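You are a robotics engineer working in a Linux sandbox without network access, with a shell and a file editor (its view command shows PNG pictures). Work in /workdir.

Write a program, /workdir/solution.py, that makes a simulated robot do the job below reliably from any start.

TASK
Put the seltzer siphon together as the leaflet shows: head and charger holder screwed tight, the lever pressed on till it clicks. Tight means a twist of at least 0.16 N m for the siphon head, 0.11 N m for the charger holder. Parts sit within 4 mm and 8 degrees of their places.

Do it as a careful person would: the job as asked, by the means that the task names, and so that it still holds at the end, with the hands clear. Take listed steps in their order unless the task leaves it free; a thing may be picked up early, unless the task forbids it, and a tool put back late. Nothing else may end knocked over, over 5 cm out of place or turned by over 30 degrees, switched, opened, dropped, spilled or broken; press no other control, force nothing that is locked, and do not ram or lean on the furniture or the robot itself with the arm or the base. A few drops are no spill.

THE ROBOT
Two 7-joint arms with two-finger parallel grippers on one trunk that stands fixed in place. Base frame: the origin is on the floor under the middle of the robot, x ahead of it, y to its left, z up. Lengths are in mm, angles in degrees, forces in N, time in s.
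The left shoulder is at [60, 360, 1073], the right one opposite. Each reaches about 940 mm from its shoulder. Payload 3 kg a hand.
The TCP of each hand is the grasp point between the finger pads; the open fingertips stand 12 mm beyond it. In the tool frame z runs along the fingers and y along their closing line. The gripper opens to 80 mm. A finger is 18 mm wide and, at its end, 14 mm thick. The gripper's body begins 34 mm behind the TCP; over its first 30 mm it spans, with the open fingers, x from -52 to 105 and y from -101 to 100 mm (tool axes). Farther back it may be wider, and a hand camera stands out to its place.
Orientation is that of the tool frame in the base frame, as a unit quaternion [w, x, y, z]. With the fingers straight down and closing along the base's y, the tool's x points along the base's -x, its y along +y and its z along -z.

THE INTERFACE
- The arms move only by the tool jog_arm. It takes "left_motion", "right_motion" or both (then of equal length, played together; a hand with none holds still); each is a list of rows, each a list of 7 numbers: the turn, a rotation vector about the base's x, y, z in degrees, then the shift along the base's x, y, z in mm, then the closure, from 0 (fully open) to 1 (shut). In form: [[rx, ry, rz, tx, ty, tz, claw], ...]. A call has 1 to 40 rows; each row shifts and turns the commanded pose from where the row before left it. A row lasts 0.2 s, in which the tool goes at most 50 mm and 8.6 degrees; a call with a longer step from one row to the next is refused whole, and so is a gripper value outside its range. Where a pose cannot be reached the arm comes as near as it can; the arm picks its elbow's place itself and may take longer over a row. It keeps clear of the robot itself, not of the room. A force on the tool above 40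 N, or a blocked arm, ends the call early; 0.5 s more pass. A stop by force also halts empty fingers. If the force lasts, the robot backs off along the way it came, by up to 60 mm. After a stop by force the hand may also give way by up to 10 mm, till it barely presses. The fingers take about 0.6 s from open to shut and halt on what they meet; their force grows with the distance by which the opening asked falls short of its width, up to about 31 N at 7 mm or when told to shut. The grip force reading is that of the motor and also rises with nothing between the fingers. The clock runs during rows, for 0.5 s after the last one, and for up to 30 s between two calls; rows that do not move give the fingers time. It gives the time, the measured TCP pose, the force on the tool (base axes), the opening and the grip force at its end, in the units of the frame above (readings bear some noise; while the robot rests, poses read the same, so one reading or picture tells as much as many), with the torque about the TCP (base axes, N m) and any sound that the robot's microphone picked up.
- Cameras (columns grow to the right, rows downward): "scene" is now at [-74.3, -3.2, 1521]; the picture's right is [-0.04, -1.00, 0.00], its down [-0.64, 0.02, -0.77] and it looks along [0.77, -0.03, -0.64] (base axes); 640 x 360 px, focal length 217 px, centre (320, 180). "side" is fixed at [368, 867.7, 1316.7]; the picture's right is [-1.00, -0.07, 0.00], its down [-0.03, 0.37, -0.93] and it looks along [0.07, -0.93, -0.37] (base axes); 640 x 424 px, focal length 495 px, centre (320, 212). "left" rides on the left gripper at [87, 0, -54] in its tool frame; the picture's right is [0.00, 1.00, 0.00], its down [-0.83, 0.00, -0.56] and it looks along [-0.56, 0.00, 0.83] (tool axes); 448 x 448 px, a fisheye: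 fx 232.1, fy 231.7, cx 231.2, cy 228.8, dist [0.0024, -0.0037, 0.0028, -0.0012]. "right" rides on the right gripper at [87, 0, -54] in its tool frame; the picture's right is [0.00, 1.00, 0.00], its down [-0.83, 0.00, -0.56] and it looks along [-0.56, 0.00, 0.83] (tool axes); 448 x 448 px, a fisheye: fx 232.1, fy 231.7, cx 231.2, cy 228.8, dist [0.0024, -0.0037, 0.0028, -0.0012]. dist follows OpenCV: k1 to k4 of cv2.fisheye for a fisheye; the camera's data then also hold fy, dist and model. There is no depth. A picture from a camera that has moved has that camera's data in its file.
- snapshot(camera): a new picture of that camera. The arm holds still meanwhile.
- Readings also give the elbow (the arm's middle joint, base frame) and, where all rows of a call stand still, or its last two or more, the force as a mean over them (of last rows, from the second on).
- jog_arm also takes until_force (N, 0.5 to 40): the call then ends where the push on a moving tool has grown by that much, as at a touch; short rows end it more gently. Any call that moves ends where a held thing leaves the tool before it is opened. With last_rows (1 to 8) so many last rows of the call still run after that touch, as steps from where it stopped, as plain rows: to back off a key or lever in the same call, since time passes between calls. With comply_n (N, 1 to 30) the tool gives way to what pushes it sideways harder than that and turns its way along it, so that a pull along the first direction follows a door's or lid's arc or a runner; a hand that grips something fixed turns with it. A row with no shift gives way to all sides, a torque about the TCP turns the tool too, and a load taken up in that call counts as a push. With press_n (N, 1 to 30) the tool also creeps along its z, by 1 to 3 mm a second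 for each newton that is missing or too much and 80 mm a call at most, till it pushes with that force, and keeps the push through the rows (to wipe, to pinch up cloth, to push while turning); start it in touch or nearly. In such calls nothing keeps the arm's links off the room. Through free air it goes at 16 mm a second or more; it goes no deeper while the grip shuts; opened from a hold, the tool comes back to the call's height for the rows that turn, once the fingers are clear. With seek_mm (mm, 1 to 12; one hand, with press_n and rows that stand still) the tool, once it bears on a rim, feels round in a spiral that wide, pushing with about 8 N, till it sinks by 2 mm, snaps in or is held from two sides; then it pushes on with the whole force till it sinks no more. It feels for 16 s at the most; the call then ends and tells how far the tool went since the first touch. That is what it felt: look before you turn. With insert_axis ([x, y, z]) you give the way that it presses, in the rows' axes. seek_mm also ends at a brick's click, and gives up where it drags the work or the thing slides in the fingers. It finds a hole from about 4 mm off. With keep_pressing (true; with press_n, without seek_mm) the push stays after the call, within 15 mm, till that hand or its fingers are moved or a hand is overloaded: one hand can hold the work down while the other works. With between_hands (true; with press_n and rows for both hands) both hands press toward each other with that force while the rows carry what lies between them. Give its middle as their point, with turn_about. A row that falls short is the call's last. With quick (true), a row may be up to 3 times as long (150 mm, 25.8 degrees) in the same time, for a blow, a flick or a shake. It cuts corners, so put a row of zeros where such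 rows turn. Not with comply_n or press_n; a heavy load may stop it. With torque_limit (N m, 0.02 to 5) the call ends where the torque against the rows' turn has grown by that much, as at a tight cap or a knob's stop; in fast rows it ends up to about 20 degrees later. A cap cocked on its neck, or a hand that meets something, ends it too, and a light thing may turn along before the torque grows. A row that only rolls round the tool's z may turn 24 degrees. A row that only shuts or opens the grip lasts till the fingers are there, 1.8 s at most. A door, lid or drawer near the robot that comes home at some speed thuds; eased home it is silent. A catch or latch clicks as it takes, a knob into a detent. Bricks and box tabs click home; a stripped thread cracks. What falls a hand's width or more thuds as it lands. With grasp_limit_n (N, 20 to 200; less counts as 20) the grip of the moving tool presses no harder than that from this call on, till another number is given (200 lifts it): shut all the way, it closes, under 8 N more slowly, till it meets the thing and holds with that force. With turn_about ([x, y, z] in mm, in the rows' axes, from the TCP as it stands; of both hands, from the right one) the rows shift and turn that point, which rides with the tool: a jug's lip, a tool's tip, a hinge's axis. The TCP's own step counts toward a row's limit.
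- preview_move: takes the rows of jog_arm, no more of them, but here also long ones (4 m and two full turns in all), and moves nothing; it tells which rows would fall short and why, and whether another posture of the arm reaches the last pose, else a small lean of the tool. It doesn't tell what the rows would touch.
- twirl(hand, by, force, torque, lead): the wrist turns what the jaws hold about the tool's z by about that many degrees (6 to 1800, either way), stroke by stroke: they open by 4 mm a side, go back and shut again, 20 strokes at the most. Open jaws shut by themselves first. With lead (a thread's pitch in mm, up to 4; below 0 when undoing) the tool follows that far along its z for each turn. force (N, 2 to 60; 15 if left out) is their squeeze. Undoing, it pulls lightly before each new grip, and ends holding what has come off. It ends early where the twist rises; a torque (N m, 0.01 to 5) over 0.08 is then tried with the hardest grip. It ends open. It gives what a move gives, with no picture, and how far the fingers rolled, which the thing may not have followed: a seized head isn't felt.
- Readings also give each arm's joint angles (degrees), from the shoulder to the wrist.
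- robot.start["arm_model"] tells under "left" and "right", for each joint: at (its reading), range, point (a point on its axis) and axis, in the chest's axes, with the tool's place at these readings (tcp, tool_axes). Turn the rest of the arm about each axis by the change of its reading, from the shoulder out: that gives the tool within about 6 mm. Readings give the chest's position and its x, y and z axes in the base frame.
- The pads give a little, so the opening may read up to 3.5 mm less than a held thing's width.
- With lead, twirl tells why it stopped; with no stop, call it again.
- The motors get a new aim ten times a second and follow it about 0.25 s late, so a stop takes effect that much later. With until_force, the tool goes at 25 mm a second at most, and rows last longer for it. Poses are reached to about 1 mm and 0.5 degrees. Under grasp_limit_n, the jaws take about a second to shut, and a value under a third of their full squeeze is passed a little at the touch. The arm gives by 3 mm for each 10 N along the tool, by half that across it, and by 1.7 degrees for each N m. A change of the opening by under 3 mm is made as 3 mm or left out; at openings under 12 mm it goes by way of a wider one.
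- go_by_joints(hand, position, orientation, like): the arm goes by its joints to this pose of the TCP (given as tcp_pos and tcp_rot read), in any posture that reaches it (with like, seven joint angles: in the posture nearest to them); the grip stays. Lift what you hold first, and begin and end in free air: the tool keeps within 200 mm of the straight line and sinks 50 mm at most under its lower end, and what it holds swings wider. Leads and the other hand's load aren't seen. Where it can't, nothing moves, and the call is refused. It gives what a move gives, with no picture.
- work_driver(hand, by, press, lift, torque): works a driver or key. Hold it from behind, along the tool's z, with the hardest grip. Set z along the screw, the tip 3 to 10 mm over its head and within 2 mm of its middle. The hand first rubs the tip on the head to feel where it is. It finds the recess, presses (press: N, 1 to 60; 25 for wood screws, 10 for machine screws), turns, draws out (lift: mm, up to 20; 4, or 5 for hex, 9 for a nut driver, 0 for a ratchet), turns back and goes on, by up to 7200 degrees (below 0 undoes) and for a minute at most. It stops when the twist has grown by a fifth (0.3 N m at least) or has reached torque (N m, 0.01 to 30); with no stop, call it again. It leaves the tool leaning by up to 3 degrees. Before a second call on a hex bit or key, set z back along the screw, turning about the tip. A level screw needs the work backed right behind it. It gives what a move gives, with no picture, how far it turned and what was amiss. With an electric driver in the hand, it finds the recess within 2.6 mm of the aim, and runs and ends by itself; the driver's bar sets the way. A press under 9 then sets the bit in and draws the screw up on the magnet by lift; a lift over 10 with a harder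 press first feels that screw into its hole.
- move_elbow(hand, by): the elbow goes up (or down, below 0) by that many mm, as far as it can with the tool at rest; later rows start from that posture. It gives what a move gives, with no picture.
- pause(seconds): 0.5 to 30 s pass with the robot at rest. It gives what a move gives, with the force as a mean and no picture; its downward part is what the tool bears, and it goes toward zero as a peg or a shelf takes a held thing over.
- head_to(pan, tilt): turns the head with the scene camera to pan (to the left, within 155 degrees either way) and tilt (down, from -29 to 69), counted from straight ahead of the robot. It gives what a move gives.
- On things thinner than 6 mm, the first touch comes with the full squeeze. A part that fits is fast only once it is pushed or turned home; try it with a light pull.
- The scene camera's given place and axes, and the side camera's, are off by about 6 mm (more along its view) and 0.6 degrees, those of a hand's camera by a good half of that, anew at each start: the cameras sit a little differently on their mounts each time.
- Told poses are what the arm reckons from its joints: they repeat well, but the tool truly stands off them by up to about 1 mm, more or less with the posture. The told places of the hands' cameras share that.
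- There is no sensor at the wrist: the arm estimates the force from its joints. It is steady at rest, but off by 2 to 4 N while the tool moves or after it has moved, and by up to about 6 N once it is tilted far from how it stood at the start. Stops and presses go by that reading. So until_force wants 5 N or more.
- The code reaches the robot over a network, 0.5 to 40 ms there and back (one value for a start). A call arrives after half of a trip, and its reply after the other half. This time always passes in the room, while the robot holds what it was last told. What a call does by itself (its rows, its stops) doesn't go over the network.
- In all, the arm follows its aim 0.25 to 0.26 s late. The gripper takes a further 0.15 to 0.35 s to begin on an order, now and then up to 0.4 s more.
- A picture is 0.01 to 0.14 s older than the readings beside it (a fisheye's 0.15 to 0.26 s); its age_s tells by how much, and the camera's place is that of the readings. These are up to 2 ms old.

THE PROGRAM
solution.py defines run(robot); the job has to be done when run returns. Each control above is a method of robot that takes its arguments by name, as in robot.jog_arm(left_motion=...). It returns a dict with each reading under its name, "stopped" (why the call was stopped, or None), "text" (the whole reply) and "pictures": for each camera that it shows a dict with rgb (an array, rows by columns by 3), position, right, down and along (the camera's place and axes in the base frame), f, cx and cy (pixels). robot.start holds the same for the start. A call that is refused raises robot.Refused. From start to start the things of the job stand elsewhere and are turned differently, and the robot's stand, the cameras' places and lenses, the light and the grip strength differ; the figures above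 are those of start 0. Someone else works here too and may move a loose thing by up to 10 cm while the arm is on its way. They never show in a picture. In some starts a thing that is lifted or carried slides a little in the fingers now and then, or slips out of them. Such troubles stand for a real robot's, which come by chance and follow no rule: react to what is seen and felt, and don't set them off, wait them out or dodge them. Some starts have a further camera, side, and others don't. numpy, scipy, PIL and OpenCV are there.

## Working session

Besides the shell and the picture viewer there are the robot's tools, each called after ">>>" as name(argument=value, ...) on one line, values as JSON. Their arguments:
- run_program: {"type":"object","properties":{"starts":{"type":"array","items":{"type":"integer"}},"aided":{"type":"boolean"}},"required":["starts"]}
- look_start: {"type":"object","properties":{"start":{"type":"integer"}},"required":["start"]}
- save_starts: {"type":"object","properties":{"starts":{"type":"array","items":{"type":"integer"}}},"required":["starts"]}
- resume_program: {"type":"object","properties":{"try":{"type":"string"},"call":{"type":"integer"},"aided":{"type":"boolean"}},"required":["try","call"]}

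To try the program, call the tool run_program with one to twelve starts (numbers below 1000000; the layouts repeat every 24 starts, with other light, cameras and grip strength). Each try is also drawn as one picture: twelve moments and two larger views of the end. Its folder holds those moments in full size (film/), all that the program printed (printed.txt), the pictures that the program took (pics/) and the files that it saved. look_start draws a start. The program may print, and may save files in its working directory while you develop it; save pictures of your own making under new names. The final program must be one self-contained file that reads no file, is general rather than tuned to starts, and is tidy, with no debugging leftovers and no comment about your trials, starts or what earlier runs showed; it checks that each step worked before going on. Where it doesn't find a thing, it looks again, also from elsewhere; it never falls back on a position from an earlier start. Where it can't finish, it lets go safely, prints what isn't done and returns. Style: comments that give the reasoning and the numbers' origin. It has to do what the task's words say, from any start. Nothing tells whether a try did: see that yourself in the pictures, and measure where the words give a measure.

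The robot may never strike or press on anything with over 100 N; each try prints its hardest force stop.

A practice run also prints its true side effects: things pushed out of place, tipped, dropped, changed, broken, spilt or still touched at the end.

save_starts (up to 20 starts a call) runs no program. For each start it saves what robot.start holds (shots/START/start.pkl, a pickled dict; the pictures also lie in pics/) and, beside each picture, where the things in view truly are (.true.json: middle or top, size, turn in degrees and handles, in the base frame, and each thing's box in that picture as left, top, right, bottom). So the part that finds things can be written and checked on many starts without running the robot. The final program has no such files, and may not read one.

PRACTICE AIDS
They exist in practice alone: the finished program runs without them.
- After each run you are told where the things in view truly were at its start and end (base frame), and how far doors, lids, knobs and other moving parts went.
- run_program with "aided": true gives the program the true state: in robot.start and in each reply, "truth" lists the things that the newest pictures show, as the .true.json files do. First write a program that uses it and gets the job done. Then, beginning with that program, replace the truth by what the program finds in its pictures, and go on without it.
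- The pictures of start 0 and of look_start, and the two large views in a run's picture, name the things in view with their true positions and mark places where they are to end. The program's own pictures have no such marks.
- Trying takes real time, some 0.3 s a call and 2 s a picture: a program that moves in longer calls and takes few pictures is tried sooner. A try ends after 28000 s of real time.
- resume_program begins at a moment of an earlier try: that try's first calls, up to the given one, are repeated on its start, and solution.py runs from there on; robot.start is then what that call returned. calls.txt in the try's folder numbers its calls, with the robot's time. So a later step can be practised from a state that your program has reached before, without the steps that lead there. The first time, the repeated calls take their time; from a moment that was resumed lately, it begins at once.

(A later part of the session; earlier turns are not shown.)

```bash
cd /workdir; cat src/e_arm.py
```

```text
# ---------------------------------------------------------------------------- arms

def spots_of(poses, hand):
    """Tool poses as x, y, z, yaw and two swings. Ways are straight lines in these numbers.

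    The last joint spans 328 degrees. The yaw is counted from the middle of that span, which
    turns with the arm, so that no way leads across the gap.
    """
    poses = np.reshape(poses, (-1, 4, 4))
    turned = Rotation.from_matrix((poses @ turn(y=180))[:, :3, :3])
    _, _, z, w = turned.as_quat().T
    reach = poses[:, :3, 3] - SHOULDERS[hand]
    middle = np.degrees(np.arctan2(reach[:, 1], reach[:, 0])) - 45 * SIDE[hand]
    yaw = middle + wrapped(np.degrees(2 * np.arctan2(z, w)) - middle)
    swing = (Rotation.from_rotvec(-yaw[:, None] * UP, True) * turned).as_rotvec(True)
    return np.c_[poses[:, :3, 3], yaw, swing[:, :2]]


def poses_at(spots):
    flat = np.reshape(spots, (-1, 6))
    poses = np.tile(np.eye(4), (len(flat), 1, 1))
    poses[:, :3, 3] = flat[:, :3]
    poses[:, :3, :3] = (Rotation.from_rotvec(flat[:, 3:4] * UP, True)
                        * Rotation.from_rotvec(flat[:, [4, 5, 3]] * (1, 1, 0), True)).as_matrix()
    return (poses @ turn(y=180)).reshape(*np.shape(spots)[:-1], 4, 4)


def way_through(spots, step=40.0, swing=7.5):
    """The tool's pose after each row of a move through the spots, at step mm a row."""
    rows = []
    for first, second in zip(spots, spots[1:]):
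        change = second - first
        count = max(length(change[:3]) / step, length(change[3:]) / swing, 1)
        rows += list(np.linspace(first, second, math.ceil(count) + 1)[1:])
    return poses_at(np.array(rows))


def hand_balls(opening):
    """Balls (x, y, z, radius in the tool frame) that fill fingers, gripper, camera and wrist."""
    fingers = [(x, side * (opening / 2 + y), z, radius) for side in (1, -1)
               for x, y, z, radius in ((3, 7, 5, 7), (-3, 7, 5, 7), (0, 9, -4, 8.5),
                                       (0, 14, -14, 8.5), (0, 17, -25, 10))]
    body = [(0, y, z, 22.5) for y in range(-80, 81, 16) for z in (-55, -80)]
    rest = [(-39, 0, -61, 19), (90, 0, -66, 23), (55, 0, -75, 12), (0, 0, -100, 40),
            (0, 0, -140, 48), (0, 0, -190, 52), (0, 0, -240, 52), (0, 70, -126, 31),
            (0, -70, -126, 31)]
    return np.array(fingers + body + rest, float)


def placed_balls(poses, balls):
    centres = np.einsum("...ij,bj->...bi", poses[..., :3, :3], balls[:, :3])
    centres += poses[..., None, :3, 3]
    return np.concatenate([centres, np.broadcast_to(balls[:, 3:], centres[..., :1].shape)], -1)


class Arm:
    """Plays moves through on the arm's model, many at a time."""

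    def __init__(self, hand, model, chest):
        self.hand, self.zero = hand, np.array(model["at"], float)
        self.limits = np.array(model["range"], float)
        self.limits[3, 0] = 33  # the elbow is straight at 27 degrees
        self.points = carried(chest, model["point"])
        self.axes = unit(np.array(model["axis"]) @ chest[:3, :3].T)
        self.tool = shift(*model["tcp"])
        self.tool[:3, :3] = np.transpose(model["tool_axes"])
        self.tool = chest @ self.tool
        self.twists = np.zeros((7, 4, 4))
        self.twists[:, :3, :3] = np.cross(np.eye(3), self.axes[:, None])
        self.twists[:, :3, 3] = np.cross(self.points, self.axes)
        # The forearm runs back from the wrist. That is wide along its hinge, and has a thick
        # plate on the side toward the other arm. Balls: back, inward, across, radius.
        balls = np.array(
            [(back, 0, 0, 58) for back in range(0, 400, 55)]
            + [(back, inward, 0, 42) for back in range(0, 200, 55) for inward in (-75, 75)]
            + [(back, 102, across, 30) for back in range(-15, 190, 35) for across in (-24, 24)])
        back = self.axes[4] * np.sign(self.axes[4] @ (self.points[3] - self.points[4]))
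        ways = [back, -SIDE[hand] * self.axes[5], np.cross(back, self.axes[5])]
        self.forearm = np.c_[self.points[4] + balls[:, :3] @ ways, balls[:, 3]]
        self.home = tool_pose((500, 400 * SIDE[hand], 1090))
        self.home_joints = self.reach(self.home[None], self.zero, self.tool)[0][0]

    def links(self, joints):
        angles = np.radians(joints - self.zero)[..., None, None]
        steps = (np.eye(4) + np.sin(angles) * self.twists
                 + (1 - np.cos(angles)) * (self.twists @ self.twists))
        return np.stack(list(itertools.accumulate(np.moveaxis(steps, -3, 0), np.matmul)), -3)

    def follow(self, joints, ways):
        """The joints along ways[row, n], and the strain on each way (inf: it can't be gone).

        The robot takes the smallest joint motion that does a row, and so does this.
        """
        # A joint that is near its end already may come back from there.
        low = np.minimum(self.limits[:, 0], joints - 6)
        high = np.maximum(self.limits[:, 1], joints + 6)
        joints = np.tile(joints, (ways.shape[1], 1))
        track, lost = [], np.zeros(len(joints), bool)
        for row, goals in enumerate([*ways, ways[-1], ways[-1], ways[-1]]):
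            links = self.links(joints)
            tools = links[:, 6] @ self.tool
            axes = np.einsum("nkij,kj->nki", links[..., :3, :3], self.axes)
            pivots = np.einsum("nkij,kj->nki", links[..., :3, :3], self.points) + links[..., :3, 3]
            rates = np.concatenate([np.cross(axes, tools[:, None, :3, 3] - pivots) / 300, axes], 2)
            miss = np.c_[(goals - tools)[:, :3, 3] / 300, np.radians(turn_between(tools, goals))]
            solved = np.linalg.solve(rates.transpose(0, 2, 1) @ rates + 1e-3 * np.eye(6),
                                     miss[..., None])
            joints = joints + np.degrees(rates @ solved)[..., 0]
            lost |= length(miss) > (0.01 if row > len(ways) + 1 else 0.6)
            track.append(joints)
        track = np.array(track)
        leeway = np.minimum(track - low, high - track).min(0)
        strain = (np.maximum(25 - leeway, 0) ** 2).sum(1) / 200
        return track, np.where(lost | (leeway.min(1) < 3), np.inf, strain)

    def reach(self, goals, joints=None, tool=None):
        """The joints at each of the goals and the strain, coming straight from home."""
        first = spots_of(self.home if tool is None else tool, self.hand)
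        ways = poses_at(np.linspace(first, spots_of(goals, self.hand), 16)[1:])
        track, strain = self.follow(self.home_joints if joints is None else joints, ways)
        return track[-1], strain

    def balls(self, joints, tools, opening):
        return np.concatenate([placed_balls(tools, hand_balls(opening)),
                               placed_balls(self.links(joints)[..., 4, :, :], self.forearm)], -2)


def gaps(balls, points):
    """The least room between each set of balls[n, :] and the points, up to 40 mm."""
    room = np.full(balls.shape[:-1], 40.0)
    if len(points):
        reach = balls[..., 3:] + 40
        near = ((balls[..., :3] > points.min(0) - reach)
                & (balls[..., :3] < points.max(0) + reach)).all(-1)
        distance = KDTree(points).query(balls[near][:, :3], distance_upper_bound=100)[0]
        room[near] = np.minimum(distance - balls[near][:, 3], 40)
    return room.min(-1)


BARRED = 200.0  # what costs more than this isn't done


def crowding(room):
    """The cost of passing this close: none from 25 mm on, barred under 4 mm."""
    return (np.maximum(25 - room, 0) / 10) ** 2 + 2 * BARRED * np.maximum(4.5 - room, 0)


def jostling(balls, theirs):
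    """The cost of each set of balls[n, :] beside those of the other arm.

    The robot itself won't let its thick links come within 25 mm of the other arm.
    """
    def radii(some):
        return np.where(some[..., 3] > 41, some[..., 3] + 22, some[..., 3] + 2)

    apart = cdist(balls[..., :3].reshape(-1, 3), theirs[:, :3]) - radii(theirs)
    return crowding((apart.min(1).reshape(balls.shape[:2]) - radii(balls)).min(1))


class Rig:
    """The robot, what it knows of the bench, and moves that keep clear of all that."""

    def __init__(self, robot):
        self.robot, self.now = robot, robot.start
        chest = shift(*self.now["chest position"])
        chest[:3, :3] = np.transpose(self.now["chest axes"])
        self.arms = {hand: Arm(hand, self.now["arm_model"][hand], chest) for hand in HANDS}
        self.closure = {hand: 0.0 for hand in HANDS}
        shots = {hand: self.now["pictures"][hand] for hand in HANDS}
        self.misread, self.told_mounts = {hand: np.zeros(3) for hand in HANDS}, {}
        self.mounts = {hand: Body(None, inverse(self.pose(hand)) @ camera_pose(shot), hand)
                       for hand, shot in shots.items()}
        self.greys = {hand: np.median(shot["rgb"], (0, 1)) for hand, shot in shots.items()}
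        self.things, self.strangers, self.edge, self.heard = {}, np.empty((0, 3)), None, ""

    def pose(self, hand):
        pose = shift(*self.now[hand + "_tcp_pos"] - self.misread[hand])
        pose[:3, :3] = Rotation.from_quat(np.roll(self.now[hand + "_tcp_rot"], -1)).as_matrix()
        return pose

    def joints(self, hand):
        return np.array(self.now[hand + "_joint angles"], float)

    def opening(self, hand):
        return self.now[hand + "_opening"]

    def balls(self, hand):
        return self.arms[hand].balls(self.joints(hand), self.pose(hand), self.opening(hand))

    def short_of(self, hand, goal):
        return length((self.pose(hand) - goal)[:3, 3])

    def held(self, hand):
        return [body for body in self.things.values() if body.hand == hand]

    def standing(self, *apart):
        return [body for body in self.things.values() if body.hand is None and body not in apart]

    def look(self, *hands):
        """A picture from each of these hands. They share the bodies that stand for the tools."""
        tools = {hand: Body(None, self.pose(hand)) for hand in HANDS}
        openings, pictures = {hand: self.opening(hand) for hand in HANDS}, []
        for hand in hands:
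            picture = Picture(self.robot.snapshot(camera=hand)["pictures"][hand], hand,
                              self.mounts[hand], tools, openings, self.greys[hand])
            self.greys[hand] = picture.grey
            if self.told_mounts:
                self.steady(picture)
                self.misread[hand] += (self.pose(hand) - tools[hand].pose)[:3, 3]
            pictures.append(picture)
        return pictures

    def steady(self, picture):
        """Takes the tool's pose from the camera's, since its own reading is a millimetre off."""
        told = self.told_mounts[picture.hand]
        picture.tools[picture.hand].pose = camera_pose(picture.data) @ inverse(told)

    def jog(self, hand, way, rest=0, **options):
        """Goes through the poses, one a row, then rests for some rows. Returns why it stopped."""
        poses = np.array([self.pose(hand), *way])
        rows = np.zeros((len(way) + rest, 7))
        if len(way):
            rows[:len(way), :6] = np.c_[turn_between(poses[:-1], poses[1:]),
                                        np.diff(poses[:, :3, 3], axis=0)]
        rows[:, 6] = self.closure[hand]
        for first in range(0, len(rows), 40):
            self.now = self.robot.jog_arm(**{hand + "_motion": rows[first:first + 40].tolist()},
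                                          **options)
            self.heard += str(self.now.get("heard") or "")
            if self.now["stopped"]:
                break
        return self.now["stopped"]

    def slide(self, hand, goal, step=15.0, swing=7.5, **options):
        """Straight to the goal. 15 mm a row keeps a chance knock under about 50 N."""
        way = way_through(spots_of([self.pose(hand), goal], hand), step, swing)
        return self.jog(hand, way, **options)

    def rise(self, hand, by, step=15.0, **options):
        return self.slide(hand, shift(z=by) @ self.pose(hand), step, **options)

    def grip(self, hand, opening):
        self.closure[hand] = 1 - min(opening, 80) / 80
        self.jog(hand, [], rest=3)

    def cost(self, hand, joints, tools, opening, aim=(), load=()):
        """How crowded the arm is in each of these states. It may come 8 mm closer to its aim."""
        balls = self.arms[hand].balls(joints, tools, opening)
        room = (balls[..., 2] - balls[..., 3]).min(-1) - TABLE
        cost = 2 * BARRED * (room < 0.5) + crowding(gaps(balls, cloud(aim)) * 2 + 8) / 2
        cost += crowding((balls[:, 10:, 2] - balls[:, 10:, 3]).min(-1) - TABLE) / 2
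        for body in load:
            points = carried(body.pose, body.shape.points[:120])
            points = placed_balls(tools, np.c_[points, np.zeros(len(points))])
            cost += 2 * BARRED * (points[..., 2].min(-1) < TABLE + 4)
            balls = np.hstack([balls, points])
        cost += crowding(gaps(balls, cloud(self.standing(*aim))))
        # Strange things are known only roughly and taken too large, so they forbid nothing.
        cost += (np.clip(20 - gaps(balls, self.strangers), 0, 40) / 12) ** 2
        return cost + jostling(balls, self.balls(OTHER[hand]))

    def rate(self, hand, tools, opening, aim=(), back=(0, 0, 0)):
        """The cost of having the tool at each of these poses, and drawn back from there."""
        total = np.zeros(len(tools))
        for share in (0, 1, 0.2, 0.5) if np.any(back) else (0,):
            alive = np.flatnonzero(np.isfinite(total))
            poses = np.array(tools)
            poses[:, :3, 3] += share * np.asarray(back)
            if len(alive):
                joints, cost = self.arms[hand].reach(poses[alive])
                fine = np.isfinite(cost)
                if fine.any():
                    cost[fine] += self.cost(hand, joints[fine], poses[alive][fine], opening, aim)
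                total[alive] = np.maximum(total[alive], np.where(cost < BARRED, cost, np.inf))
        return total

    def routes(self, hand, goal):
        """Lists of spots that lead to the goal: straight, round a side or over the top."""
        first, last = spots_of([self.pose(hand), goal], hand)
        aside = np.r_[unit(np.cross(last[:3] - first[:3], UP)), 0, 0, 0]
        yield first, last
        for by in (-140, -70, 70, 140):
            yield first, (first + last) / 2 + by * aside, last
        for lift, inward, swing in itertools.product(range(0, 330, 45), (0, 0.12), (1, 0.4)):
            corners = np.array([first, last]) * [1, 1, 1, 1, swing, swing]
            corners[:, :3] += inward * (SHOULDERS[hand] - corners[:, :3])
            corners[:, 2] = max(first[2], last[2]) + lift
            if corners[0, 2] < 1220 or not lift:
                yield first, *corners, last
        # A load may also keep low till it is beside a high goal, and rise only there.
        if self.held(hand) and last[2] > first[2] + 90:
            for lift, away, yaw in itertools.product((0, 45), (70, 115, 160), range(0, 360, 45)):
                corners = np.array([first, [*last[:4], *first[4:]], last])
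                corners[1:, :3] += np.outer((away, 0.7 * away), turn(z=yaw)[:3, 0])
                corners[:2, 2] = first[2] + lift
                yield first, *corners[0 if lift else 1:], last

    def hazard(self, way, load):
        """The cost of carrying along this way. What falls far or near the edge may get lost."""
        if not load:
            return 0.0
        points = placed_balls(way, np.c_[cloud(load)[:60], np.zeros(60)])
        high = ramp(points[..., 2].min(1) - TABLE, 10, 130)
        inside = points[..., 0].mean(1) - self.edge
        return (high * (1 + ramp(inside, 150, 30)) + ramp(inside, 70, 10)).sum() / 4

    def travel(self, hand, goal, aim=(), rest=0, step=40.0):
        """To the goal through free air, by the cheapest of the routes."""
        arm, load, best, least = self.arms[hand], self.held(hand), None, BARRED
        opening = max(self.opening(hand), 80 * (1 - self.closure[hand]))
        ways = [way_through(route, step) for route in self.routes(hand, goal)]
        costs = [len(way) / 12 + self.hazard(way, load) for way in ways]
        for cost, way in sorted(zip(costs, ways), key=operator.itemgetter(0)):
            if cost > least:
                break
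            fine = way_through(spots_of([self.pose(hand)] * 2 + [*way], hand), 21, 5)
            track, strain = arm.follow(self.joints(hand), fine[:, None])
            cost += strain[0]
            if cost < least:
                crowded = self.cost(hand, track[:len(fine), 0], fine, opening, aim, load)
                # Close quarters at the ends can't be helped, and it may get out of a barred state.
                at_ends = min(crowded[[0, -1]].max(), 9)
                unavoidable = np.maximum(np.minimum.accumulate(crowded), at_ends)
                cost += 4 * (crowded - unavoidable).max()
            if cost < least:
                best, least = way, cost
        if best is None:
            raise NoWay(f"no free way for the {hand} hand")
        stopped = self.jog(hand, best, rest)
        if stopped or self.short_of(hand, goal) > 6:
            raise Trouble(f"the {hand} hand didn't arrive: {stopped or 'it fell short'}")

    def park(self, hand):
        arm = self.arms[hand]
        if abs(self.pose(hand) - arm.home).max() > 5:
            self.travel(hand, arm.home)
        # The elbow wanders from move to move, and the plans start from the home posture.
        if abs(self.joints(hand) - arm.home_joints).max() > 20 and not self.held(hand):
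            self.now = self.robot.go_by_joints(
                hand=hand, position=arm.home[:3, 3].tolist(), orientation=[0, 0, 1, 0],
                like=arm.home_joints.tolist())

    def park_both(self):
        """The hand that is nearer its home goes first, unless the other arm is in its way."""
        first, second = sorted(HANDS, key=lambda hand: self.short_of(hand, self.arms[hand].home))
        with contextlib.suppress(NoWay):
            self.park(first)
        self.park(second)
        self.park(first)
```

```bash
cd /workdir; sed -n 1,400p src/g_job.py
```

```text
# ---------------------------------------------------------------------------- handling the parts

class Grip(NamedTuple):
    """A way to take a part. Point and lines are in the part's own frame."""
    point: tuple  # what comes between the pads
    depth: float  # how far that is beyond the TCP; the pads end at 12
    width: float  # what the opening then reads
    lines: tuple  # the directions in which the jaws may close
    tilts: tuple  # how far the hand may lean, about that direction
    spare: float = 22.0  # how much wider the jaws open
    final: bool = True  # whether it can put the part on, or only bring it within better reach

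    @property
    def opening(self):
        return min(self.width + self.spare, 80)


STEEP, LEANING = (0, 12, -12), (0, 12, -12, 24, -24, 35, -35)
SLANTED = LEANING + (45, -45, 55, -55)
# From the side, with 10 mm between camera and bench and between gripper and spout.
HOLD = Grip((0, 0, 99), 6, 61.4, AROUND, (75,))
# Each part is taken as deeply as its seat allows, so that it can slide a little and still be held.
GRIPS = {
    "bottle": [HOLD, Grip((0, 0, 168), 2, 34.7, AROUND, LEANING)],
    "sleeve": [Grip((0, 0, 40), 4, 25.3, AROUND, SLANTED, spare=26),  # under the flange
               Grip((0, 0, 11), 5, 25.3, AROUND, SLANTED, final=False),
               Grip((0, 0, 29.5), 3, 59, ENDWISE, LEANING, spare=12, final=False)],
    "seal": [Grip((0, 0, 2.5), 1, 31.9, AROUND, STEEP),
             Grip((0, 0, 2.5), 6, 31.9, level(*range(0, 360, 12)), LEANING, spare=12, final=False),
             Grip((0, 0, 2.5), 6, 5, ENDWISE, SLANTED, final=False)],
    # By the stub, to push it home. The corners of leaning fingers have to clear the flange.
    "tube": [Grip((0, 0, 174), 3, 11.2, AROUND, STEEP),
             Grip((0, 0, 174), 6, 11.2, AROUND, SLANTED[len(STEEP):]),
             *(Grip((0, 0, z), 6, 7.5, AROUND, SLANTED, spare=12, final=False)
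               for z in (130, 95, 60))],
    "head": [Grip((0, 0, 29.5), 3, 45.9, level(43, 137, 223, 317), LEANING),  # past its spout
             Grip((0, 0, 8), 5, 47.8, AROUND, SLANTED, final=False),
             Grip((0, SOCKET, 34), 3, 23.8, level(0, 180), SLANTED, final=False),
             Grip((38, 0, 37), 4, 8.2, level(90, 270), SLANTED, final=False)],
    "lever": [Grip((0, 0, 8), 6, 18.3, level(90, 270), LEANING),
              Grip((-21, 0, 6), 8, 61.5, level(0, 180), SLANTED, spare=12, final=False),
              Grip((-24, 0, 5.5), 8, 9.4, ENDWISE, LEANING, final=False)],
    "charger": [Grip((0, 0, 44), 3, 17.4, AROUND, SLANTED),
                Grip((0, 0, 33), 6, 17.4, AROUND, LEANING, spare=12, final=False),
                Grip((0, 0, 32.5), 5, 65, ENDWISE, LEANING, spare=12, final=False)],
    "holder": [Grip((0, 0, 37), 3.5, 31.3, AROUND, SLANTED),
               Grip((0, 0, 30), 7, 31.3, AROUND, LEANING, spare=10, final=False),
               Grip((0, 0, 11), 5, 31.3, AROUND, SLANTED, spare=12, final=False),
               # End to end, and off the axis, since a finger would fit into the bore.
               *(Grip((0, y, 28.5), 3.5, 57, ENDWISE, LEANING, spare=12, final=False)
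                 for y in (9, -9))],
}
FINAL_GRIPS = {name: [grip for grip in grips if grip.final] for name, grips in GRIPS.items()}
# For screwing the hand is upright, and on the holder the fingers go round above the lever.
SCREW_GRIPS = {"head": GRIPS["head"][0]._replace(tilts=(0,), point=(0, 0, 32)),
               "holder": GRIPS["holder"][0]._replace(tilts=(0,), point=(0, 0, 47))}


class Seat(NamedTuple):
    """Where and how a part goes on. Heights are counted from its place in the finished siphon."""
    base: str
    point: tuple  # that place, in the frame of the base
    stops: tuple  # the heights at which it is lined up, each 5 mm before a rim has to pass another
    entered: float  # it has to get this low to count as being on
    rest: float = 0.0  # where it sits at first: on the start of its thread, if it has one
    rim: float = -np.inf  # the fingertips stop at this height, short of a rim below them


SEATS = {
    "sleeve": Seat("bottle", (0, 0, 123), (60,), 45, rim=59),  # it slides the rest of the way
    "seal": Seat("bottle", (0, 0, 182), (20,), 19, rim=1),
    "tube": Seat("seal", (0, 0, -155), (165,), 4),
    "head": Seat("bottle", (0, 0, 166), (44, 29), 9, rest=6.4),
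    "lever": Seat("head", (0, 0, 54), (15,), 6),
    "charger": Seat("head", (0, SOCKET, 22), (33,), 10),
    "holder": Seat("head", (0, SOCKET, 37), (55, 18), 8, rest=4.3),
}
CLEAR = 20.0  # a part arrives this far above its first stop, in case it has slid on the way
TOUCH = 7.0  # N: the least that stands out from the force reading's error
PUSH = 31.0  # N: push fits take 25 at the most


class Plan(NamedTuple):
    cost: float = np.inf
    hand: str = None
    grip: Grip = None
    grasp: np.ndarray = None  # the tool's pose in the part's frame
    place: np.ndarray = None


COST = operator.attrgetter("cost")


def slant(tools):
    """The cost of leaning: a hand that points straight down is the most exact."""
    tilt = np.degrees(np.arccos(np.clip(-tools[..., 2, 2], -1, 1)))
    return (tilt / 30) ** 2 + (np.maximum(tilt - 60, 0) / 5) ** 2


def stretch(points):
    """The cost of working over these points. Straight down, a hand reaches out by 770 mm."""
    far = np.max([length((points - SHOULDERS[hand])[:, :2]) for hand in HANDS], 0)
    return (np.maximum(far - 690, 0) / 30) ** 2


def tip_height(tools, opening):
    corners = [(x, side * (opening / 2 + 12), 12, 1) for x in (9, -9) for side in (1, -1)]
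    return (tools[..., 2, :] @ np.transpose(corners)).min(-1)


def off_bench(tools, grip):
    """The lift, if any, that keeps the fingertips a millimetre over the bench."""
    return np.maximum(TABLE + 1 - tip_height(tools, grip.opening), 0)


def grasps(grip, pose):
    """The tool poses that take a part, which has this pose, with this grip."""
    lines, axis, tools = np.array(grip.lines) @ pose[:3, :3].T, pose[:3, 2], []
    if grip.lines is AROUND and 10 < lean(pose) < 170:
        # A hand that is rolled about a lying part holds it less deeply, but reaches farther.
        lines = [turn(*roll * axis)[:3, :3] @ np.cross(axis, way * UP) for way in (1, -1)
                 for roll in ((0,) if grip.final else (0, 20, -20))]
    for line, tilt in itertools.product(lines, grip.tilts):
        slope = math.degrees(math.atan2(line[2], length(line[:2])))
        if abs(slope) < 22:
            jaws = shift(*carried(pose, grip.point)) @ turn(z=heading(line) - 90) @ turn(x=slope)
            tool = turn(y=180 - tilt) @ shift(z=-grip.depth)
            tools.append(jaws @ shift(z=off_bench(jaws @ tool, grip) / jaws[2, 2]) @ tool)
    return np.reshape(tools, (-1, 4, 4))


def approach(grip, tools):
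    """From where the hand comes to a grasp: from above the low things, or from the side."""
    if grip is HOLD:
        return -60 * unit(tools[..., :3, 2] * (1, 1, 0))
    return np.maximum(TABLE + 90 - tools[..., 2, 3:], 45) * UP


def hover(name):
    """How high a thing is carried over the bench. If the bottle slips, it has to land upright."""
    return 8 if name == "bottle" else 15


def all_round(pose, step=20):
    """The pose, turned to all sides about the vertical through its origin."""
    there = shift(*pose[:3, 3])
    return np.array([there @ turn(z=yaw) @ inverse(there) @ pose for yaw in range(0, 360, step)])


def tipped(name, rest, pose):
    """A way to rest, tipped toward the pose. Let go like that, the part ends the turn by itself.

    Head and lever right themselves from 36 degrees, and return to a side from 30.
    """
    axis = unit(np.cross(rest[:3, :3] @ pose[2, :3], UP))
    return grounded(name, turn(*(30 if lean(rest) < 1 else 20) * axis) @ rest)


class Handling(Bench):
    """Takes parts up and sets them down."""

    def __init__(self, robot):
        super().__init__(robot)
        # For each hand: the move that gets it clear of what it is at, and how it grips.
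        self.retreats, self.grips = dict.fromkeys(HANDS), dict.fromkeys(HANDS, HOLD)
        self.mishaps = []  # the grips and tool poses of grasps that didn't work out

    def group(self, name):
        return self.siphon if name == "bottle" else [self.things[name]]

    def supports(self, body):
        return [other for other in self.standing(body) if other.covers(body.middle)]

    @contextlib.contextmanager
    def without(self, bodies):
        """For planning with things that will be elsewhere by then."""
        known = self.things
        self.things = {name: body for name, body in known.items() if body not in bodies}
        yield
        self.things = known

    def picks(self, group, grips):
        """The ways to take the group by its first body, the best one first."""
        pose, picks = group[0].pose, []
        for hand, grip in itertools.product(HANDS, grips):
            tools = grasps(grip, pose)
            costs = slant(tools) + self.rate(hand, tools, grip.opening,
                                             group + self.supports(group[0]), approach(grip, tools))
            depths = ((carried(pose, grip.point) - tools[:, :3, 3]) * tools[:, :3, 2]).sum(1)
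            # The pads' very ends hold badly, and so do jaws that aren't level.
            costs += 4 * ramp(depths, 10.5, 12.5) + 3 * ramp(abs(tools[:, 2, 1]), 0.2, 0.35)
            for failed in (tool for its, tool in self.mishaps if its is grip and len(tools)):
                costs += (8 * ramp(length(turn_between(failed, tools)), 50, 0)
                          + 4 * (abs(tools[:, 2, 2] - failed[2, 2]) < 0.01))
            picks += [Plan(cost, hand, grip, inverse(pose) @ tool)
                      for cost, tool in zip(costs, tools) if cost < np.inf]
        return sorted(picks, key=COST)

    def plan(self, name, pose, grips, places, lift, aim=(), extra=0.0):
        """The best way to take a part from the pose to one of the places, coming from above."""
        group, best, tried = self.group(name), Plan(), set()
        there = [Body(body.shape, pose @ inverse(group[0].pose) @ body.pose) for body in group]
        extra = extra + length(turn_between(pose, places)) / 150  # turning it takes time
        # Where any turn of the part's axis will do, grasps that differ by such a turn end alike.
        telling = 2 if len(places) > 1 and max(map(lean, places)) < 1 else slice(3)
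        with self.without(group):
            for pick in self.picks(there, grips):
                kind = (pick.hand, pick.grip, *pick.grasp[telling, :3].round(2).flat)
                if kind not in tried and not self.held(pick.hand):
                    tried.add(kind)
                    whole = self.placing(pick, places, lift, aim, extra, best.cost)
                    best = min(best, whole, key=COST)
        return best

    def placing(self, pick, places, lift, aim=(), extra=0.0, to_beat=np.inf):
        """The plan, carried on to the best of the places."""
        # Where the fingertips get to the bench first, the part is let go that much too high.
        drops, places = off_bench(places @ pick.grasp, pick.grip), np.array(places)
        places[:, 2, 3] += drops
        tools, extra = places @ pick.grasp, extra + drops
        # With its camera toward its own shoulder the wrist has the most room to turn.
        outward = unit((tools[:, :3, 3] - SHOULDERS[pick.hand]) * (1, 1, 0))
        costs = pick.cost + extra + slant(tools) + (1 + (tools[:, :3, 0] * outward).sum(1)) / 2
        costs[(costs >= min(to_beat, BARRED)) | (abs(tools[:, 2, 1]) > 0.5)] = np.inf
        open_ = np.isfinite(costs)
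        costs[open_] += self.rate(pick.hand, tools[open_], pick.grip.opening, aim, lift * UP)
        return pick._replace(cost=costs.min(), place=places[costs.argmin()])

    def close_on(self, name, hand, grip, grasp):
        """Brings the hand to the grasp and shuts it."""
        body = self.things[name]
        aim = [body, *self.supports(body), *(self.siphon if name in self.built else ())]
        self.grips[hand], self.closure[hand] = grip, 1 - grip.opening / 80
        back = shift(*approach(grip, body.pose @ grasp))
        self.travel(hand, back @ body.pose @ grasp, aim, rest=2)
        self.confirm(name, hand)
        self.retreats[hand] = back
        self.slide(hand, back @ body.pose @ grasp)

        def require(condition, trouble):
            if not condition:
                self.mishaps.append((grip, body.pose @ grasp))
                raise Trouble(trouble)

        require(not self.slide(hand, body.pose @ grasp, 5, until_force=10, rest=1),
                f"the hand met something on its way to the {name}")
        if name not in self.built:
            self.refit(name, hand)  # a loose part may be moved up to the last moment
        self.slide(hand, body.pose @ grasp)
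        require(self.short_of(hand, body.pose @ grasp) < 3, f"the hand can't get to the {name}")
        self.grip(hand, 0)
        # The pads give, and most of all where only their tips reach a flat part.
        require(-5 < self.opening(hand) - grip.width < 2.8,
                f"the fingers didn't close on the {name} as they should")

    def take(self, name, plan):
        self.close_on(name, plan.hand, plan.grip, plan.grasp)
        self.grasps[plan.hand], change = plan.grasp, inverse(self.things[name].pose @ plan.grasp)
        for body in self.group(name):
            body.pose, body.hand = change @ body.pose, plan.hand

    def has_hold(self, hand):
        """Fingers that have lost their part are shut, or on their way there with no force."""
        squeezing = self.opening(hand) > 3 and self.now[hand + "_grip_force"] > 5
        return squeezing and bool(self.held(hand))

    def check_hold(self, hand):
        if not self.has_hold(hand):
            raise Trouble("the part has slipped out of the fingers")

    def lift(self, name, plan):
        """Takes the part and lifts it clear of what it stood in or on."""
        body = self.things[name]
        top = cloud(self.supports(body))[:, 2].max(initial=TABLE) if name != "bottle" else TABLE
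        height = top - cloud([body])[:, 2].min() + hover(name)
        self.take(name, plan)
        if self.rise(plan.hand, height, 10):
            raise Trouble(f"the {name} didn't come up")
        self.retreats[plan.hand] = None
        self.check_hold(plan.hand)

    def carry(self, name, place):
        """Takes a thing to this place at 150 mm a second; the tall bottle goes half as fast."""
        body = self.things[name]
        self.travel(body.hand, place @ inverse(body.pose), step=15 if name == "bottle" else 30)
        self.check_hold(body.hand)

    def let_go(self, hand):
        """Opens the hand and draws it back. What it had stays where it is."""
        for body in self.held(hand):
            body.pose, body.hand = self.pose(hand) @ body.pose, None
        if self.closure[hand] == 1:
            self.grip(hand, max(self.grips[hand].opening, self.opening(hand) + 10))
        self.draw_back(hand)

    def draw_back(self, hand):
        back, self.retreats[hand] = self.retreats[hand], None
        if back is not None and self.slide(hand, back @ self.pose(hand), 12, rest=1):
            raise Trouble(f"the {hand} hand is caught")

    def sink(self, hand, by, force=TOUCH):
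        """Straight down, ever more slowly, till the force is met. Tells whether it was."""
        shares = 1 - np.linspace(1, 0, np.clip(math.ceil(by / 1.5), 1, 40) + 1)[1:] ** 1.5
        return self.jog(hand, [shift(z=-by * share) @ self.pose(hand) for share in shares],
                        until_force=force)

    def set_down(self, name, plan):
        """Sets what the hand has down on the bench."""
        hand, body = plan.hand, self.things[name]
        goal = plan.place @ inverse(body.pose)
        self.carry(name, shift(z=hover(name)) @ plan.place)
        self.retreats[hand] = shift(*approach(plan.grip, goal))
        if not self.sink(hand, hover(name) + 10):
            raise Trouble(f"the {name} found nothing to stand on")
        self.let_go(hand)
        if self.rest_on_bench(name) > 10 and name in self.survey([name]):
            raise Trouble(f"the {name} has rolled away")

    def rest_on_bench(self, name):
        """Takes a thing to have settled into the nearest way to rest. Returns by what angle."""
        pose = self.things[name].pose
        rest = max(RESTS[name], key=lambda each: each[2, :3] @ pose[2, :3])
        rest = turn(z=turn_between(rest, pose)[2]) @ rest
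        change = shift(*(pose - rest)[:2, 3]) @ rest @ inverse(pose)
        for body in self.group(name):
            body.pose = change @ body.pose
        return lean(change)

    def spots(self, name, room):
        """Points of the bench, first the part's own, and their costs.

        The best ones have this much room around them and lie near to both arms.
        """
        points = np.mgrid[self.edge + 60:800:20, -300:301:20, TABLE:TABLE + 1].reshape(3, -1).T
        points = np.vstack([(*self.things[name].pose[:2, 3], TABLE), points])
        costs = stretch(points) + ramp(points[:, 0] - self.edge, 120, 60)
        for body in self.standing(*self.group(name)):
            apart = cdist(points[:, :2], cloud([body])[:300, :2]).min(1)
            costs += (np.maximum(room - apart, 0) / 35) ** 2
            costs[1:][apart[1:] < 50] = np.inf
        apart = cdist(points[:, :2], self.strangers[:, :2]).min(1, initial=np.inf)
        return points, costs + (np.maximum(80 - apart, 0) / 15) ** 2

    def lay_bys(self, name):
        """The best spot to lay a thing down and two others, each turned to all sides."""
        points, costs = (each[1:] for each in self.spots(name, 170))
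        for _ in range(3):
            point = points[costs.argmin()]
            costs[length(points - point) < 120] = np.inf
            yield all_round(shift(*point[:2]), 45)

    def detour(self, name, seats, lift):
        """A plan to lay a part where, and turned so that, it can well be taken to be put on."""
        pose, best = self.things[name].pose, Plan()
        for spot in self.lay_bys(name):
            places, costs = [], []
            for rest in RESTS[name]:
                # Where that takes more than one move, the first is to get it nearer to upright,
                # or else to turn another side of it toward the hands.
                onward = 30 + lean(rest) / 3.5 - length(turn_between(pose, spot @ rest)) / 30
                if lean(rest) < 91:
                    onward = np.minimum(onward, [
                        self.plan(name, place, FINAL_GRIPS[name], seats, lift, self.siphon).cost
                        for place in spot @ rest])
                places += [*spot @ rest, *spot @ tipped(name, rest, pose)]
                costs += [*onward, *onward + 6]
            best = min(best, self.plan(name, pose, GRIPS[name], np.array(places), 15, extra=costs),
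                       key=COST)
            if best.cost < 20:
                break
        return best

    def holding(self, name):
        """The start of a plan for a thing that a hand has already."""
        body = self.things[name]
        return Plan(0, body.hand, self.grips[body.hand], inverse(body.pose))

    def put_aside(self, name):
        """Lays down what a hand has."""
        plan = min((self.placing(self.holding(name), spot @ rest, 15)
                    for spot in self.lay_bys(name) for rest in RESTS[name]), key=COST)
        if plan.cost == np.inf:
            raise Trouble(f"there is no room to lay the {name} down")
        self.set_down(name, plan)


# ---------------------------------------------------------------------------- the job

THREAD = 720.0  # both threads take two turns
TIGHT = 0.26  # N m: the larger of the twists asked for, and 0.1 for the reading's error
# Where a part is tried when it lands on a rim. The fits leave about 1 mm of play.
PECKS = [(0, 0), *1.6 * np.array(level(0, 120, 240, 60, 180, 300))[:, :2]]


def overshoot(force):
    """How much deeper a hand has to aim to meet this force: the arm yields 0.6 mm a newton."""
    return 0.6 * force + 3
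```

```bash
cd /workdir; cat dev/wrap.py | head -120; cat dev/state.py; cat dev/resume.py; cat par.sh dev/par.sh 2>/dev/null; python3 - <<'EOF'
from PIL import Image
d='runs/045_start157/pics/'
fs=['050_left','053_left','064_left','072_left','115_left','192_left','193_right','194_left','195_right']
W=Image.new('RGB',(448*3,448*3))
for i,f in enumerate(fs): W.paste(Image.open(d+f+'.png'),((i%3)*448,(i//3)*448))
W.save('dev/v.png')
EOF
```

```text
# ======================= development logging (not part of the final program)
import pickle, sys, time, traceback
np.set_printoptions(precision=1, suppress=True, linewidth=200)
_NAMES = {'siphon body': 'bottle', 'neck sleeve': 'sleeve', 'red seal': 'seal', 'riser tube': 'tube', 'siphon head': 'head', 'siphon lever': 'lever', 'soda charger': 'charger', 'charger holder': 'holder'}
_S = {'n': 0, 'truth': {}, 'job': None, 'calls': 0, 'scores': [], 'log': None}
def _log(*a):
    if _S['log'] is None: _S['log'] = open('log.txt', 'w')
    j = _S['job']
    print('c%d t%.0f' % (_S['calls'], j.now['time'] if j else 0), *a, file=_S['log'], flush=True)
class _Robot:
    def __init__(s, r): s.r = r; s.start = r.start; s.Refused = r.Refused
    def __getattr__(s, k):
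        def call(**kw):
            if _S['calls'] > 900: raise RuntimeError('dev cap')
            r = getattr(s.r, k)(**kw); _S['calls'] += 1
            if 'time' in r: print(_S['calls'], k, *['%s %s' % (n, r[n]) for n in r if n[:4] in ('left', 'righ', 'time', 'hear')], file=_S.setdefault('reads', open('reads.txt', 'a')), flush=True)
            t = r.get('truth') or []
            if k == 'snapshot':
                for x in (t.get('things', []) if isinstance(t, dict) else t):
                    if x['name'] in _NAMES: _S['truth'][_NAMES[x['name']]] = x
            if r.get('stopped') or r.get('heard') or 'short' in r.get('text', ''):
                h = 'left' if 'left_motion' in kw else 'right'
                _log('   !', h[0], str(r.get('stopped'))[:110], r.get('heard') or '', 'F', r.get(h + '_contact_force'), [l[:150] for l in r['text'].split('\n') if 'short' in l] or '')
            return r
        return call
def _err(job, name):
    t = _S['truth'].get(name); b = job.things.get(name)
    if b is None: return name + ' unknown'
    pose = job.pose(b.hand) @ b.pose if b.hand else b.pose
    if not t: return '%s@%s' % (name, pose[:3, 3])
    c = {'head': (19, 14, 32.3), 'lever': (-21.5, 0, 8.5)}.get(name, (0, 0, b.shape.middle[2]))
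    s = '%s err%s' % (name, carried(pose, c) - t['centre'])
    if name in ('head', 'lever'): s += ' dyaw %.1f' % wrapped(heading(pose[:3, 0]) - t['yaw'])
    if t['tilt'] or lean(pose) > .7: s += ' lean %.1f/%s' % (lean(pose), t['tilt'])
    return s
def _patch(cls, k, after):
    f = getattr(cls, k)
    def g(self, *a, **kw):
        _S['job'] = self; _S['scores'] = []; r = None
        try:
            r = f(self, *a, **kw); return r
        finally:
            try: after(self, r, *a, **kw)
            except Exception as e: _log('LOGERR', k, repr(e)[:80])
    setattr(cls, k, g)
_agreement = agreement; _LENIENT = False
def agreement(*a, **k):
    v = _agreement(*a, **k); _S['scores'].append(round(float(v), 2))
    if _LENIENT and a[0] and {sys._getframe(1).f_code.co_name, sys._getframe(2).f_code.co_name} & {'confirm', 'sight', 'inspect'}:
        t = _S['truth'].get(next(k for k in SHAPES if SHAPES[k] is a[1].shape))
        if t and length(carried(a[0][0].pose_of(a[1]), a[1].shape.middle) - t['centre']) < 7: return 1.0
    return v
_look0 = Rig.look
def _look(self, *hands):
    _S['truth'] = {}
    P = _look0(self, *hands); _S['n'] += 1
    pickle.dump({'pics': [(p.hand, p.data) for p in P], 'tools': {h: b.pose for h, b in P[0].tools.items()}, 'open': {h: self.opening(h) for h in HANDS},
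                 'mounts': {h: m.pose for h, m in self.mounts.items()}, 'things': {k: (b.pose, b.hand) for k, b in self.things.items()}, 'built': list(self.built),
                 'truth': dict(_S['truth']), 'by': sys._getframe(1).f_code.co_name, 'strangers': self.strangers.astype(np.int16), 'edge': self.edge, 'greys': dict(self.greys), 'told': self.told_mounts, 'turned': dict(self.turned), 'now': {k: v for k, v in self.now.items() if k not in ('pictures', 'truth')}}, open('k%03d.pkl' % _S['n'], 'wb'))
    return P
Rig.look = _look
def _name(job, body): return next(k for k, b in job.things.items() if b is body)
def _six(T): return np.r_[T[:3, 3], turn_between(np.eye(4), T)]
_patch(Bench, 'survey', lambda s, r, *a: _log('survey k%d missing' % _S['n'], r, 'edge', s.edge, 'strangers', len(s.strangers), '; '.join(_err(s, k) for k in s.things)))
_patch(Bench, 'confirm', lambda s, r, n, h, *a, **k: _log(' confirm k%d' % _S['n'], h[0], _err(s, n), _S['scores']))
_patch(Bench, 'sight', lambda s, r, h, b=None: _log(' sight k%d' % _S['n'], _err(s, 'head' if 'head' in s.built else 'bottle'), '|', (_err(s, _name(s, b)) + ' slid %s' % _six(_S['grasp'] @ b.pose) if 'grasp' in _S else '') if b else '', _S['scores']))
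_fit = fit
def fit(pictures, bodies, *a, **k):
    _fit(pictures, bodies, *a, **k)
    if bodies: _S['fitted'] = bodies[0].pose
_patch(Job, 'sits', lambda s, r, n, *a: _log(' inspect', _err(s, n), r, 'off', carried(_S['fitted'], SHAPES[n].top) - carried(s.seat(n), SHAPES[n].top), 'turn %.1f' % length(turn_between(_S['fitted'], s.seat(n, _S['fitted']))), _S['scores']))
def _took(s, r, n, p):
    _S['grasp'] = p.grasp; _log('take', n, p.hand, 'cost %.1f' % p.cost, 'at', spots_of(s.pose(p.hand), p.hand)[0], 'op', s.opening(p.hand), s.now[p.hand + '_grip_force'])
_patch(Handling, 'take', _took)
_patch(Handling, 'sink', lambda s, r, h, *a, **k: _log(' sank', [round(s.height(k), 1) for k in SEATS if k in s.things and s.things[k].hand == h and SEATS[k].base in s.built], 'at', spots_of(s.pose(h), h)[0], 'op', s.opening(h)))
_patch(Job, 'stroke', lambda s, r, n, h, *a: _log(' stroke', n, 'turned %.0f' % s.turned[n], 'tight', r, 'z %.1f' % s.pose(h)[2, 3], _S.pop('tw', '')))
_patch(Job, 'twist', lambda s, r, h: _S.setdefault('tw', []).append(round(r, 2)))
_attempt = Job.attempt
def _traced(self, *a):
    try: return _attempt(self, *a)
    except Exception: _log(traceback.format_exc()); raise
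Job.attempt = _traced
_run = run
def print(*a, file=None, _p=print, **k):
    _p(*a, file=file, **k)
    if file is None: _log('PRINT', *a)
def run(robot):
    t = time.time()
    try: _run(_Robot(robot))
    except Exception: print('CRASH', traceback.format_exc()[-150:]); _log(traceback.format_exc())
    _log('final', {k: (t['centre'], t['yaw'], t['tilt']) for k, t in _S['truth'].items()})
    _log('end; real %.0f cpu %.0f' % (time.time() - t, time.process_time()))
# a Job in the state of a run at call c with things from look k (no robot)
from vt import *
import re,ast
def reading(run,c):
    d=sorted(glob.glob('/workdir/runs/'+run+'*'),key=len)[0]; last=None
    for l in open(d+'/reads.txt'):
        if int(l.split()[0])<=c: last=l
    r={}
    for h in HANDS:
        for k in ('tcp_pos','tcp_rot','joint angles','moment'): r[h+'_'+k]=ast.literal_eval(re.findall(h+'_'+k+r' (\[[^\]]*\])',last)[0])
        r[h+'_opening']=float(re.findall(h+r'_opening ([-\d.]+)',last)[0])
    return r
class Fake:
    class Refused(Exception): pass
    def __init__(s): s.start=pickle.load(open('/workdir/shots/0/start.pkl','rb'))
def state(run,k,c):
    run=run.replace('s','_start'); J=Job(Fake()); J.pics,J.things,d=loadk(run,k)
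    J.now=reading(run,c); J.built=d['built']; J.edge=d['edge']; J.strangers=d['strangers'].astype(float); J.d=d
    J.closure={h:1-J.opening(h)/80 for h in HANDS}; J.look=lambda *h: J.pics
    for P in J.pics: J.mounts[P.hand]=P.mount
    return J
# resume.py 030s15 k [extra.py]: builds a solution.py that takes up the job with the knowledge of look k
import sys,subprocess,base64,zlib
from vt import *
_,B,d=loadk(sys.argv[1].replace('s','_start'),int(sys.argv[2])); st=pickle.load(open('/workdir/shots/0/start.pkl','rb'))
def plain(x):
    if isinstance(x,dict): return {k:plain(v) for k,v in x.items()}
    if isinstance(x,(list,tuple)): return [plain(v) for v in x]
    return x.tolist() if hasattr(x,'tolist') else x
S=plain({k:d.get(k) for k in ('mounts','things','built','strangers','edge','greys','told','turned')}); S['told']=S['told'] or {h:MOUNT.tolist() for h in HANDS}
S0=loadk(sys.argv[1].replace('s','_start'),9)[2]['strangers']; S['clutter']=S0.tolist()
S['start']=plain({k:st[k] for k in ('arm_model','chest position','chest axes')})
code='''
import base64, zlib
_R = pickle.loads(zlib.decompress(base64.b64decode(%r)))
_init = Job.__init__
def _resumed(self, robot):
    r = dict(robot.pause(seconds=0.5)); r.update(_R['start']); r['pictures'] = {h: robot.snapshot(camera=h)['pictures'][h] for h in HANDS}; robot.start = r
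    _init(self, robot); _S['job'] = self
    for h in HANDS: self.mounts[h].pose = np.array(_R['mounts'][h]); self.told_mounts[h] = np.array(_R['told'][h]); self.greys[h] = np.array(_R['greys'][h]); self.closure[h] = 1 - self.opening(h) / 80
    self.things = {k: Body(SHAPES[k], np.array(T), h) for k, (T, h) in _R['things'].items()}
    self.built, self.edge, self.strangers, self.calibrated = _R['built'], _R['edge'], np.array(_R['strangers'], float), True
    self.turned = _R['turned'] or self.turned; self.clutter = np.array(_R['clutter'], float)
    for k, (step, n) in list(STEPS.items())[:-1]:
        if n in self.built and (step is not Job.screw or n != self.built[-1] or self.turned[n] > 700): del STEPS[k]
Job.__init__ = _resumed
'''%base64.b64encode(zlib.compress(pickle.dumps(S))).decode()
open('/tmp/res.py','w').write(open('/workdir/dev/wrap.py').read()+code+''.join(open(a).read() for a in sys.argv[3:]))
subprocess.run(['python3','/workdir/dev/build.py','/tmp/res.py'],cwd='/workdir'); print(d['built'],d['by'])
#!/bin/bash
cd /workdir/dev; export OMP_NUM_THREADS=1 OPENBLAS_NUM_THREADS=1
python3 $1 0 ${@:2} > /tmp/a.txt 2>&1 & python3 $1 1 ${@:2} > /tmp/b.txt 2>&1; wait; cat /tmp/a.txt /tmp/b.txt
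```

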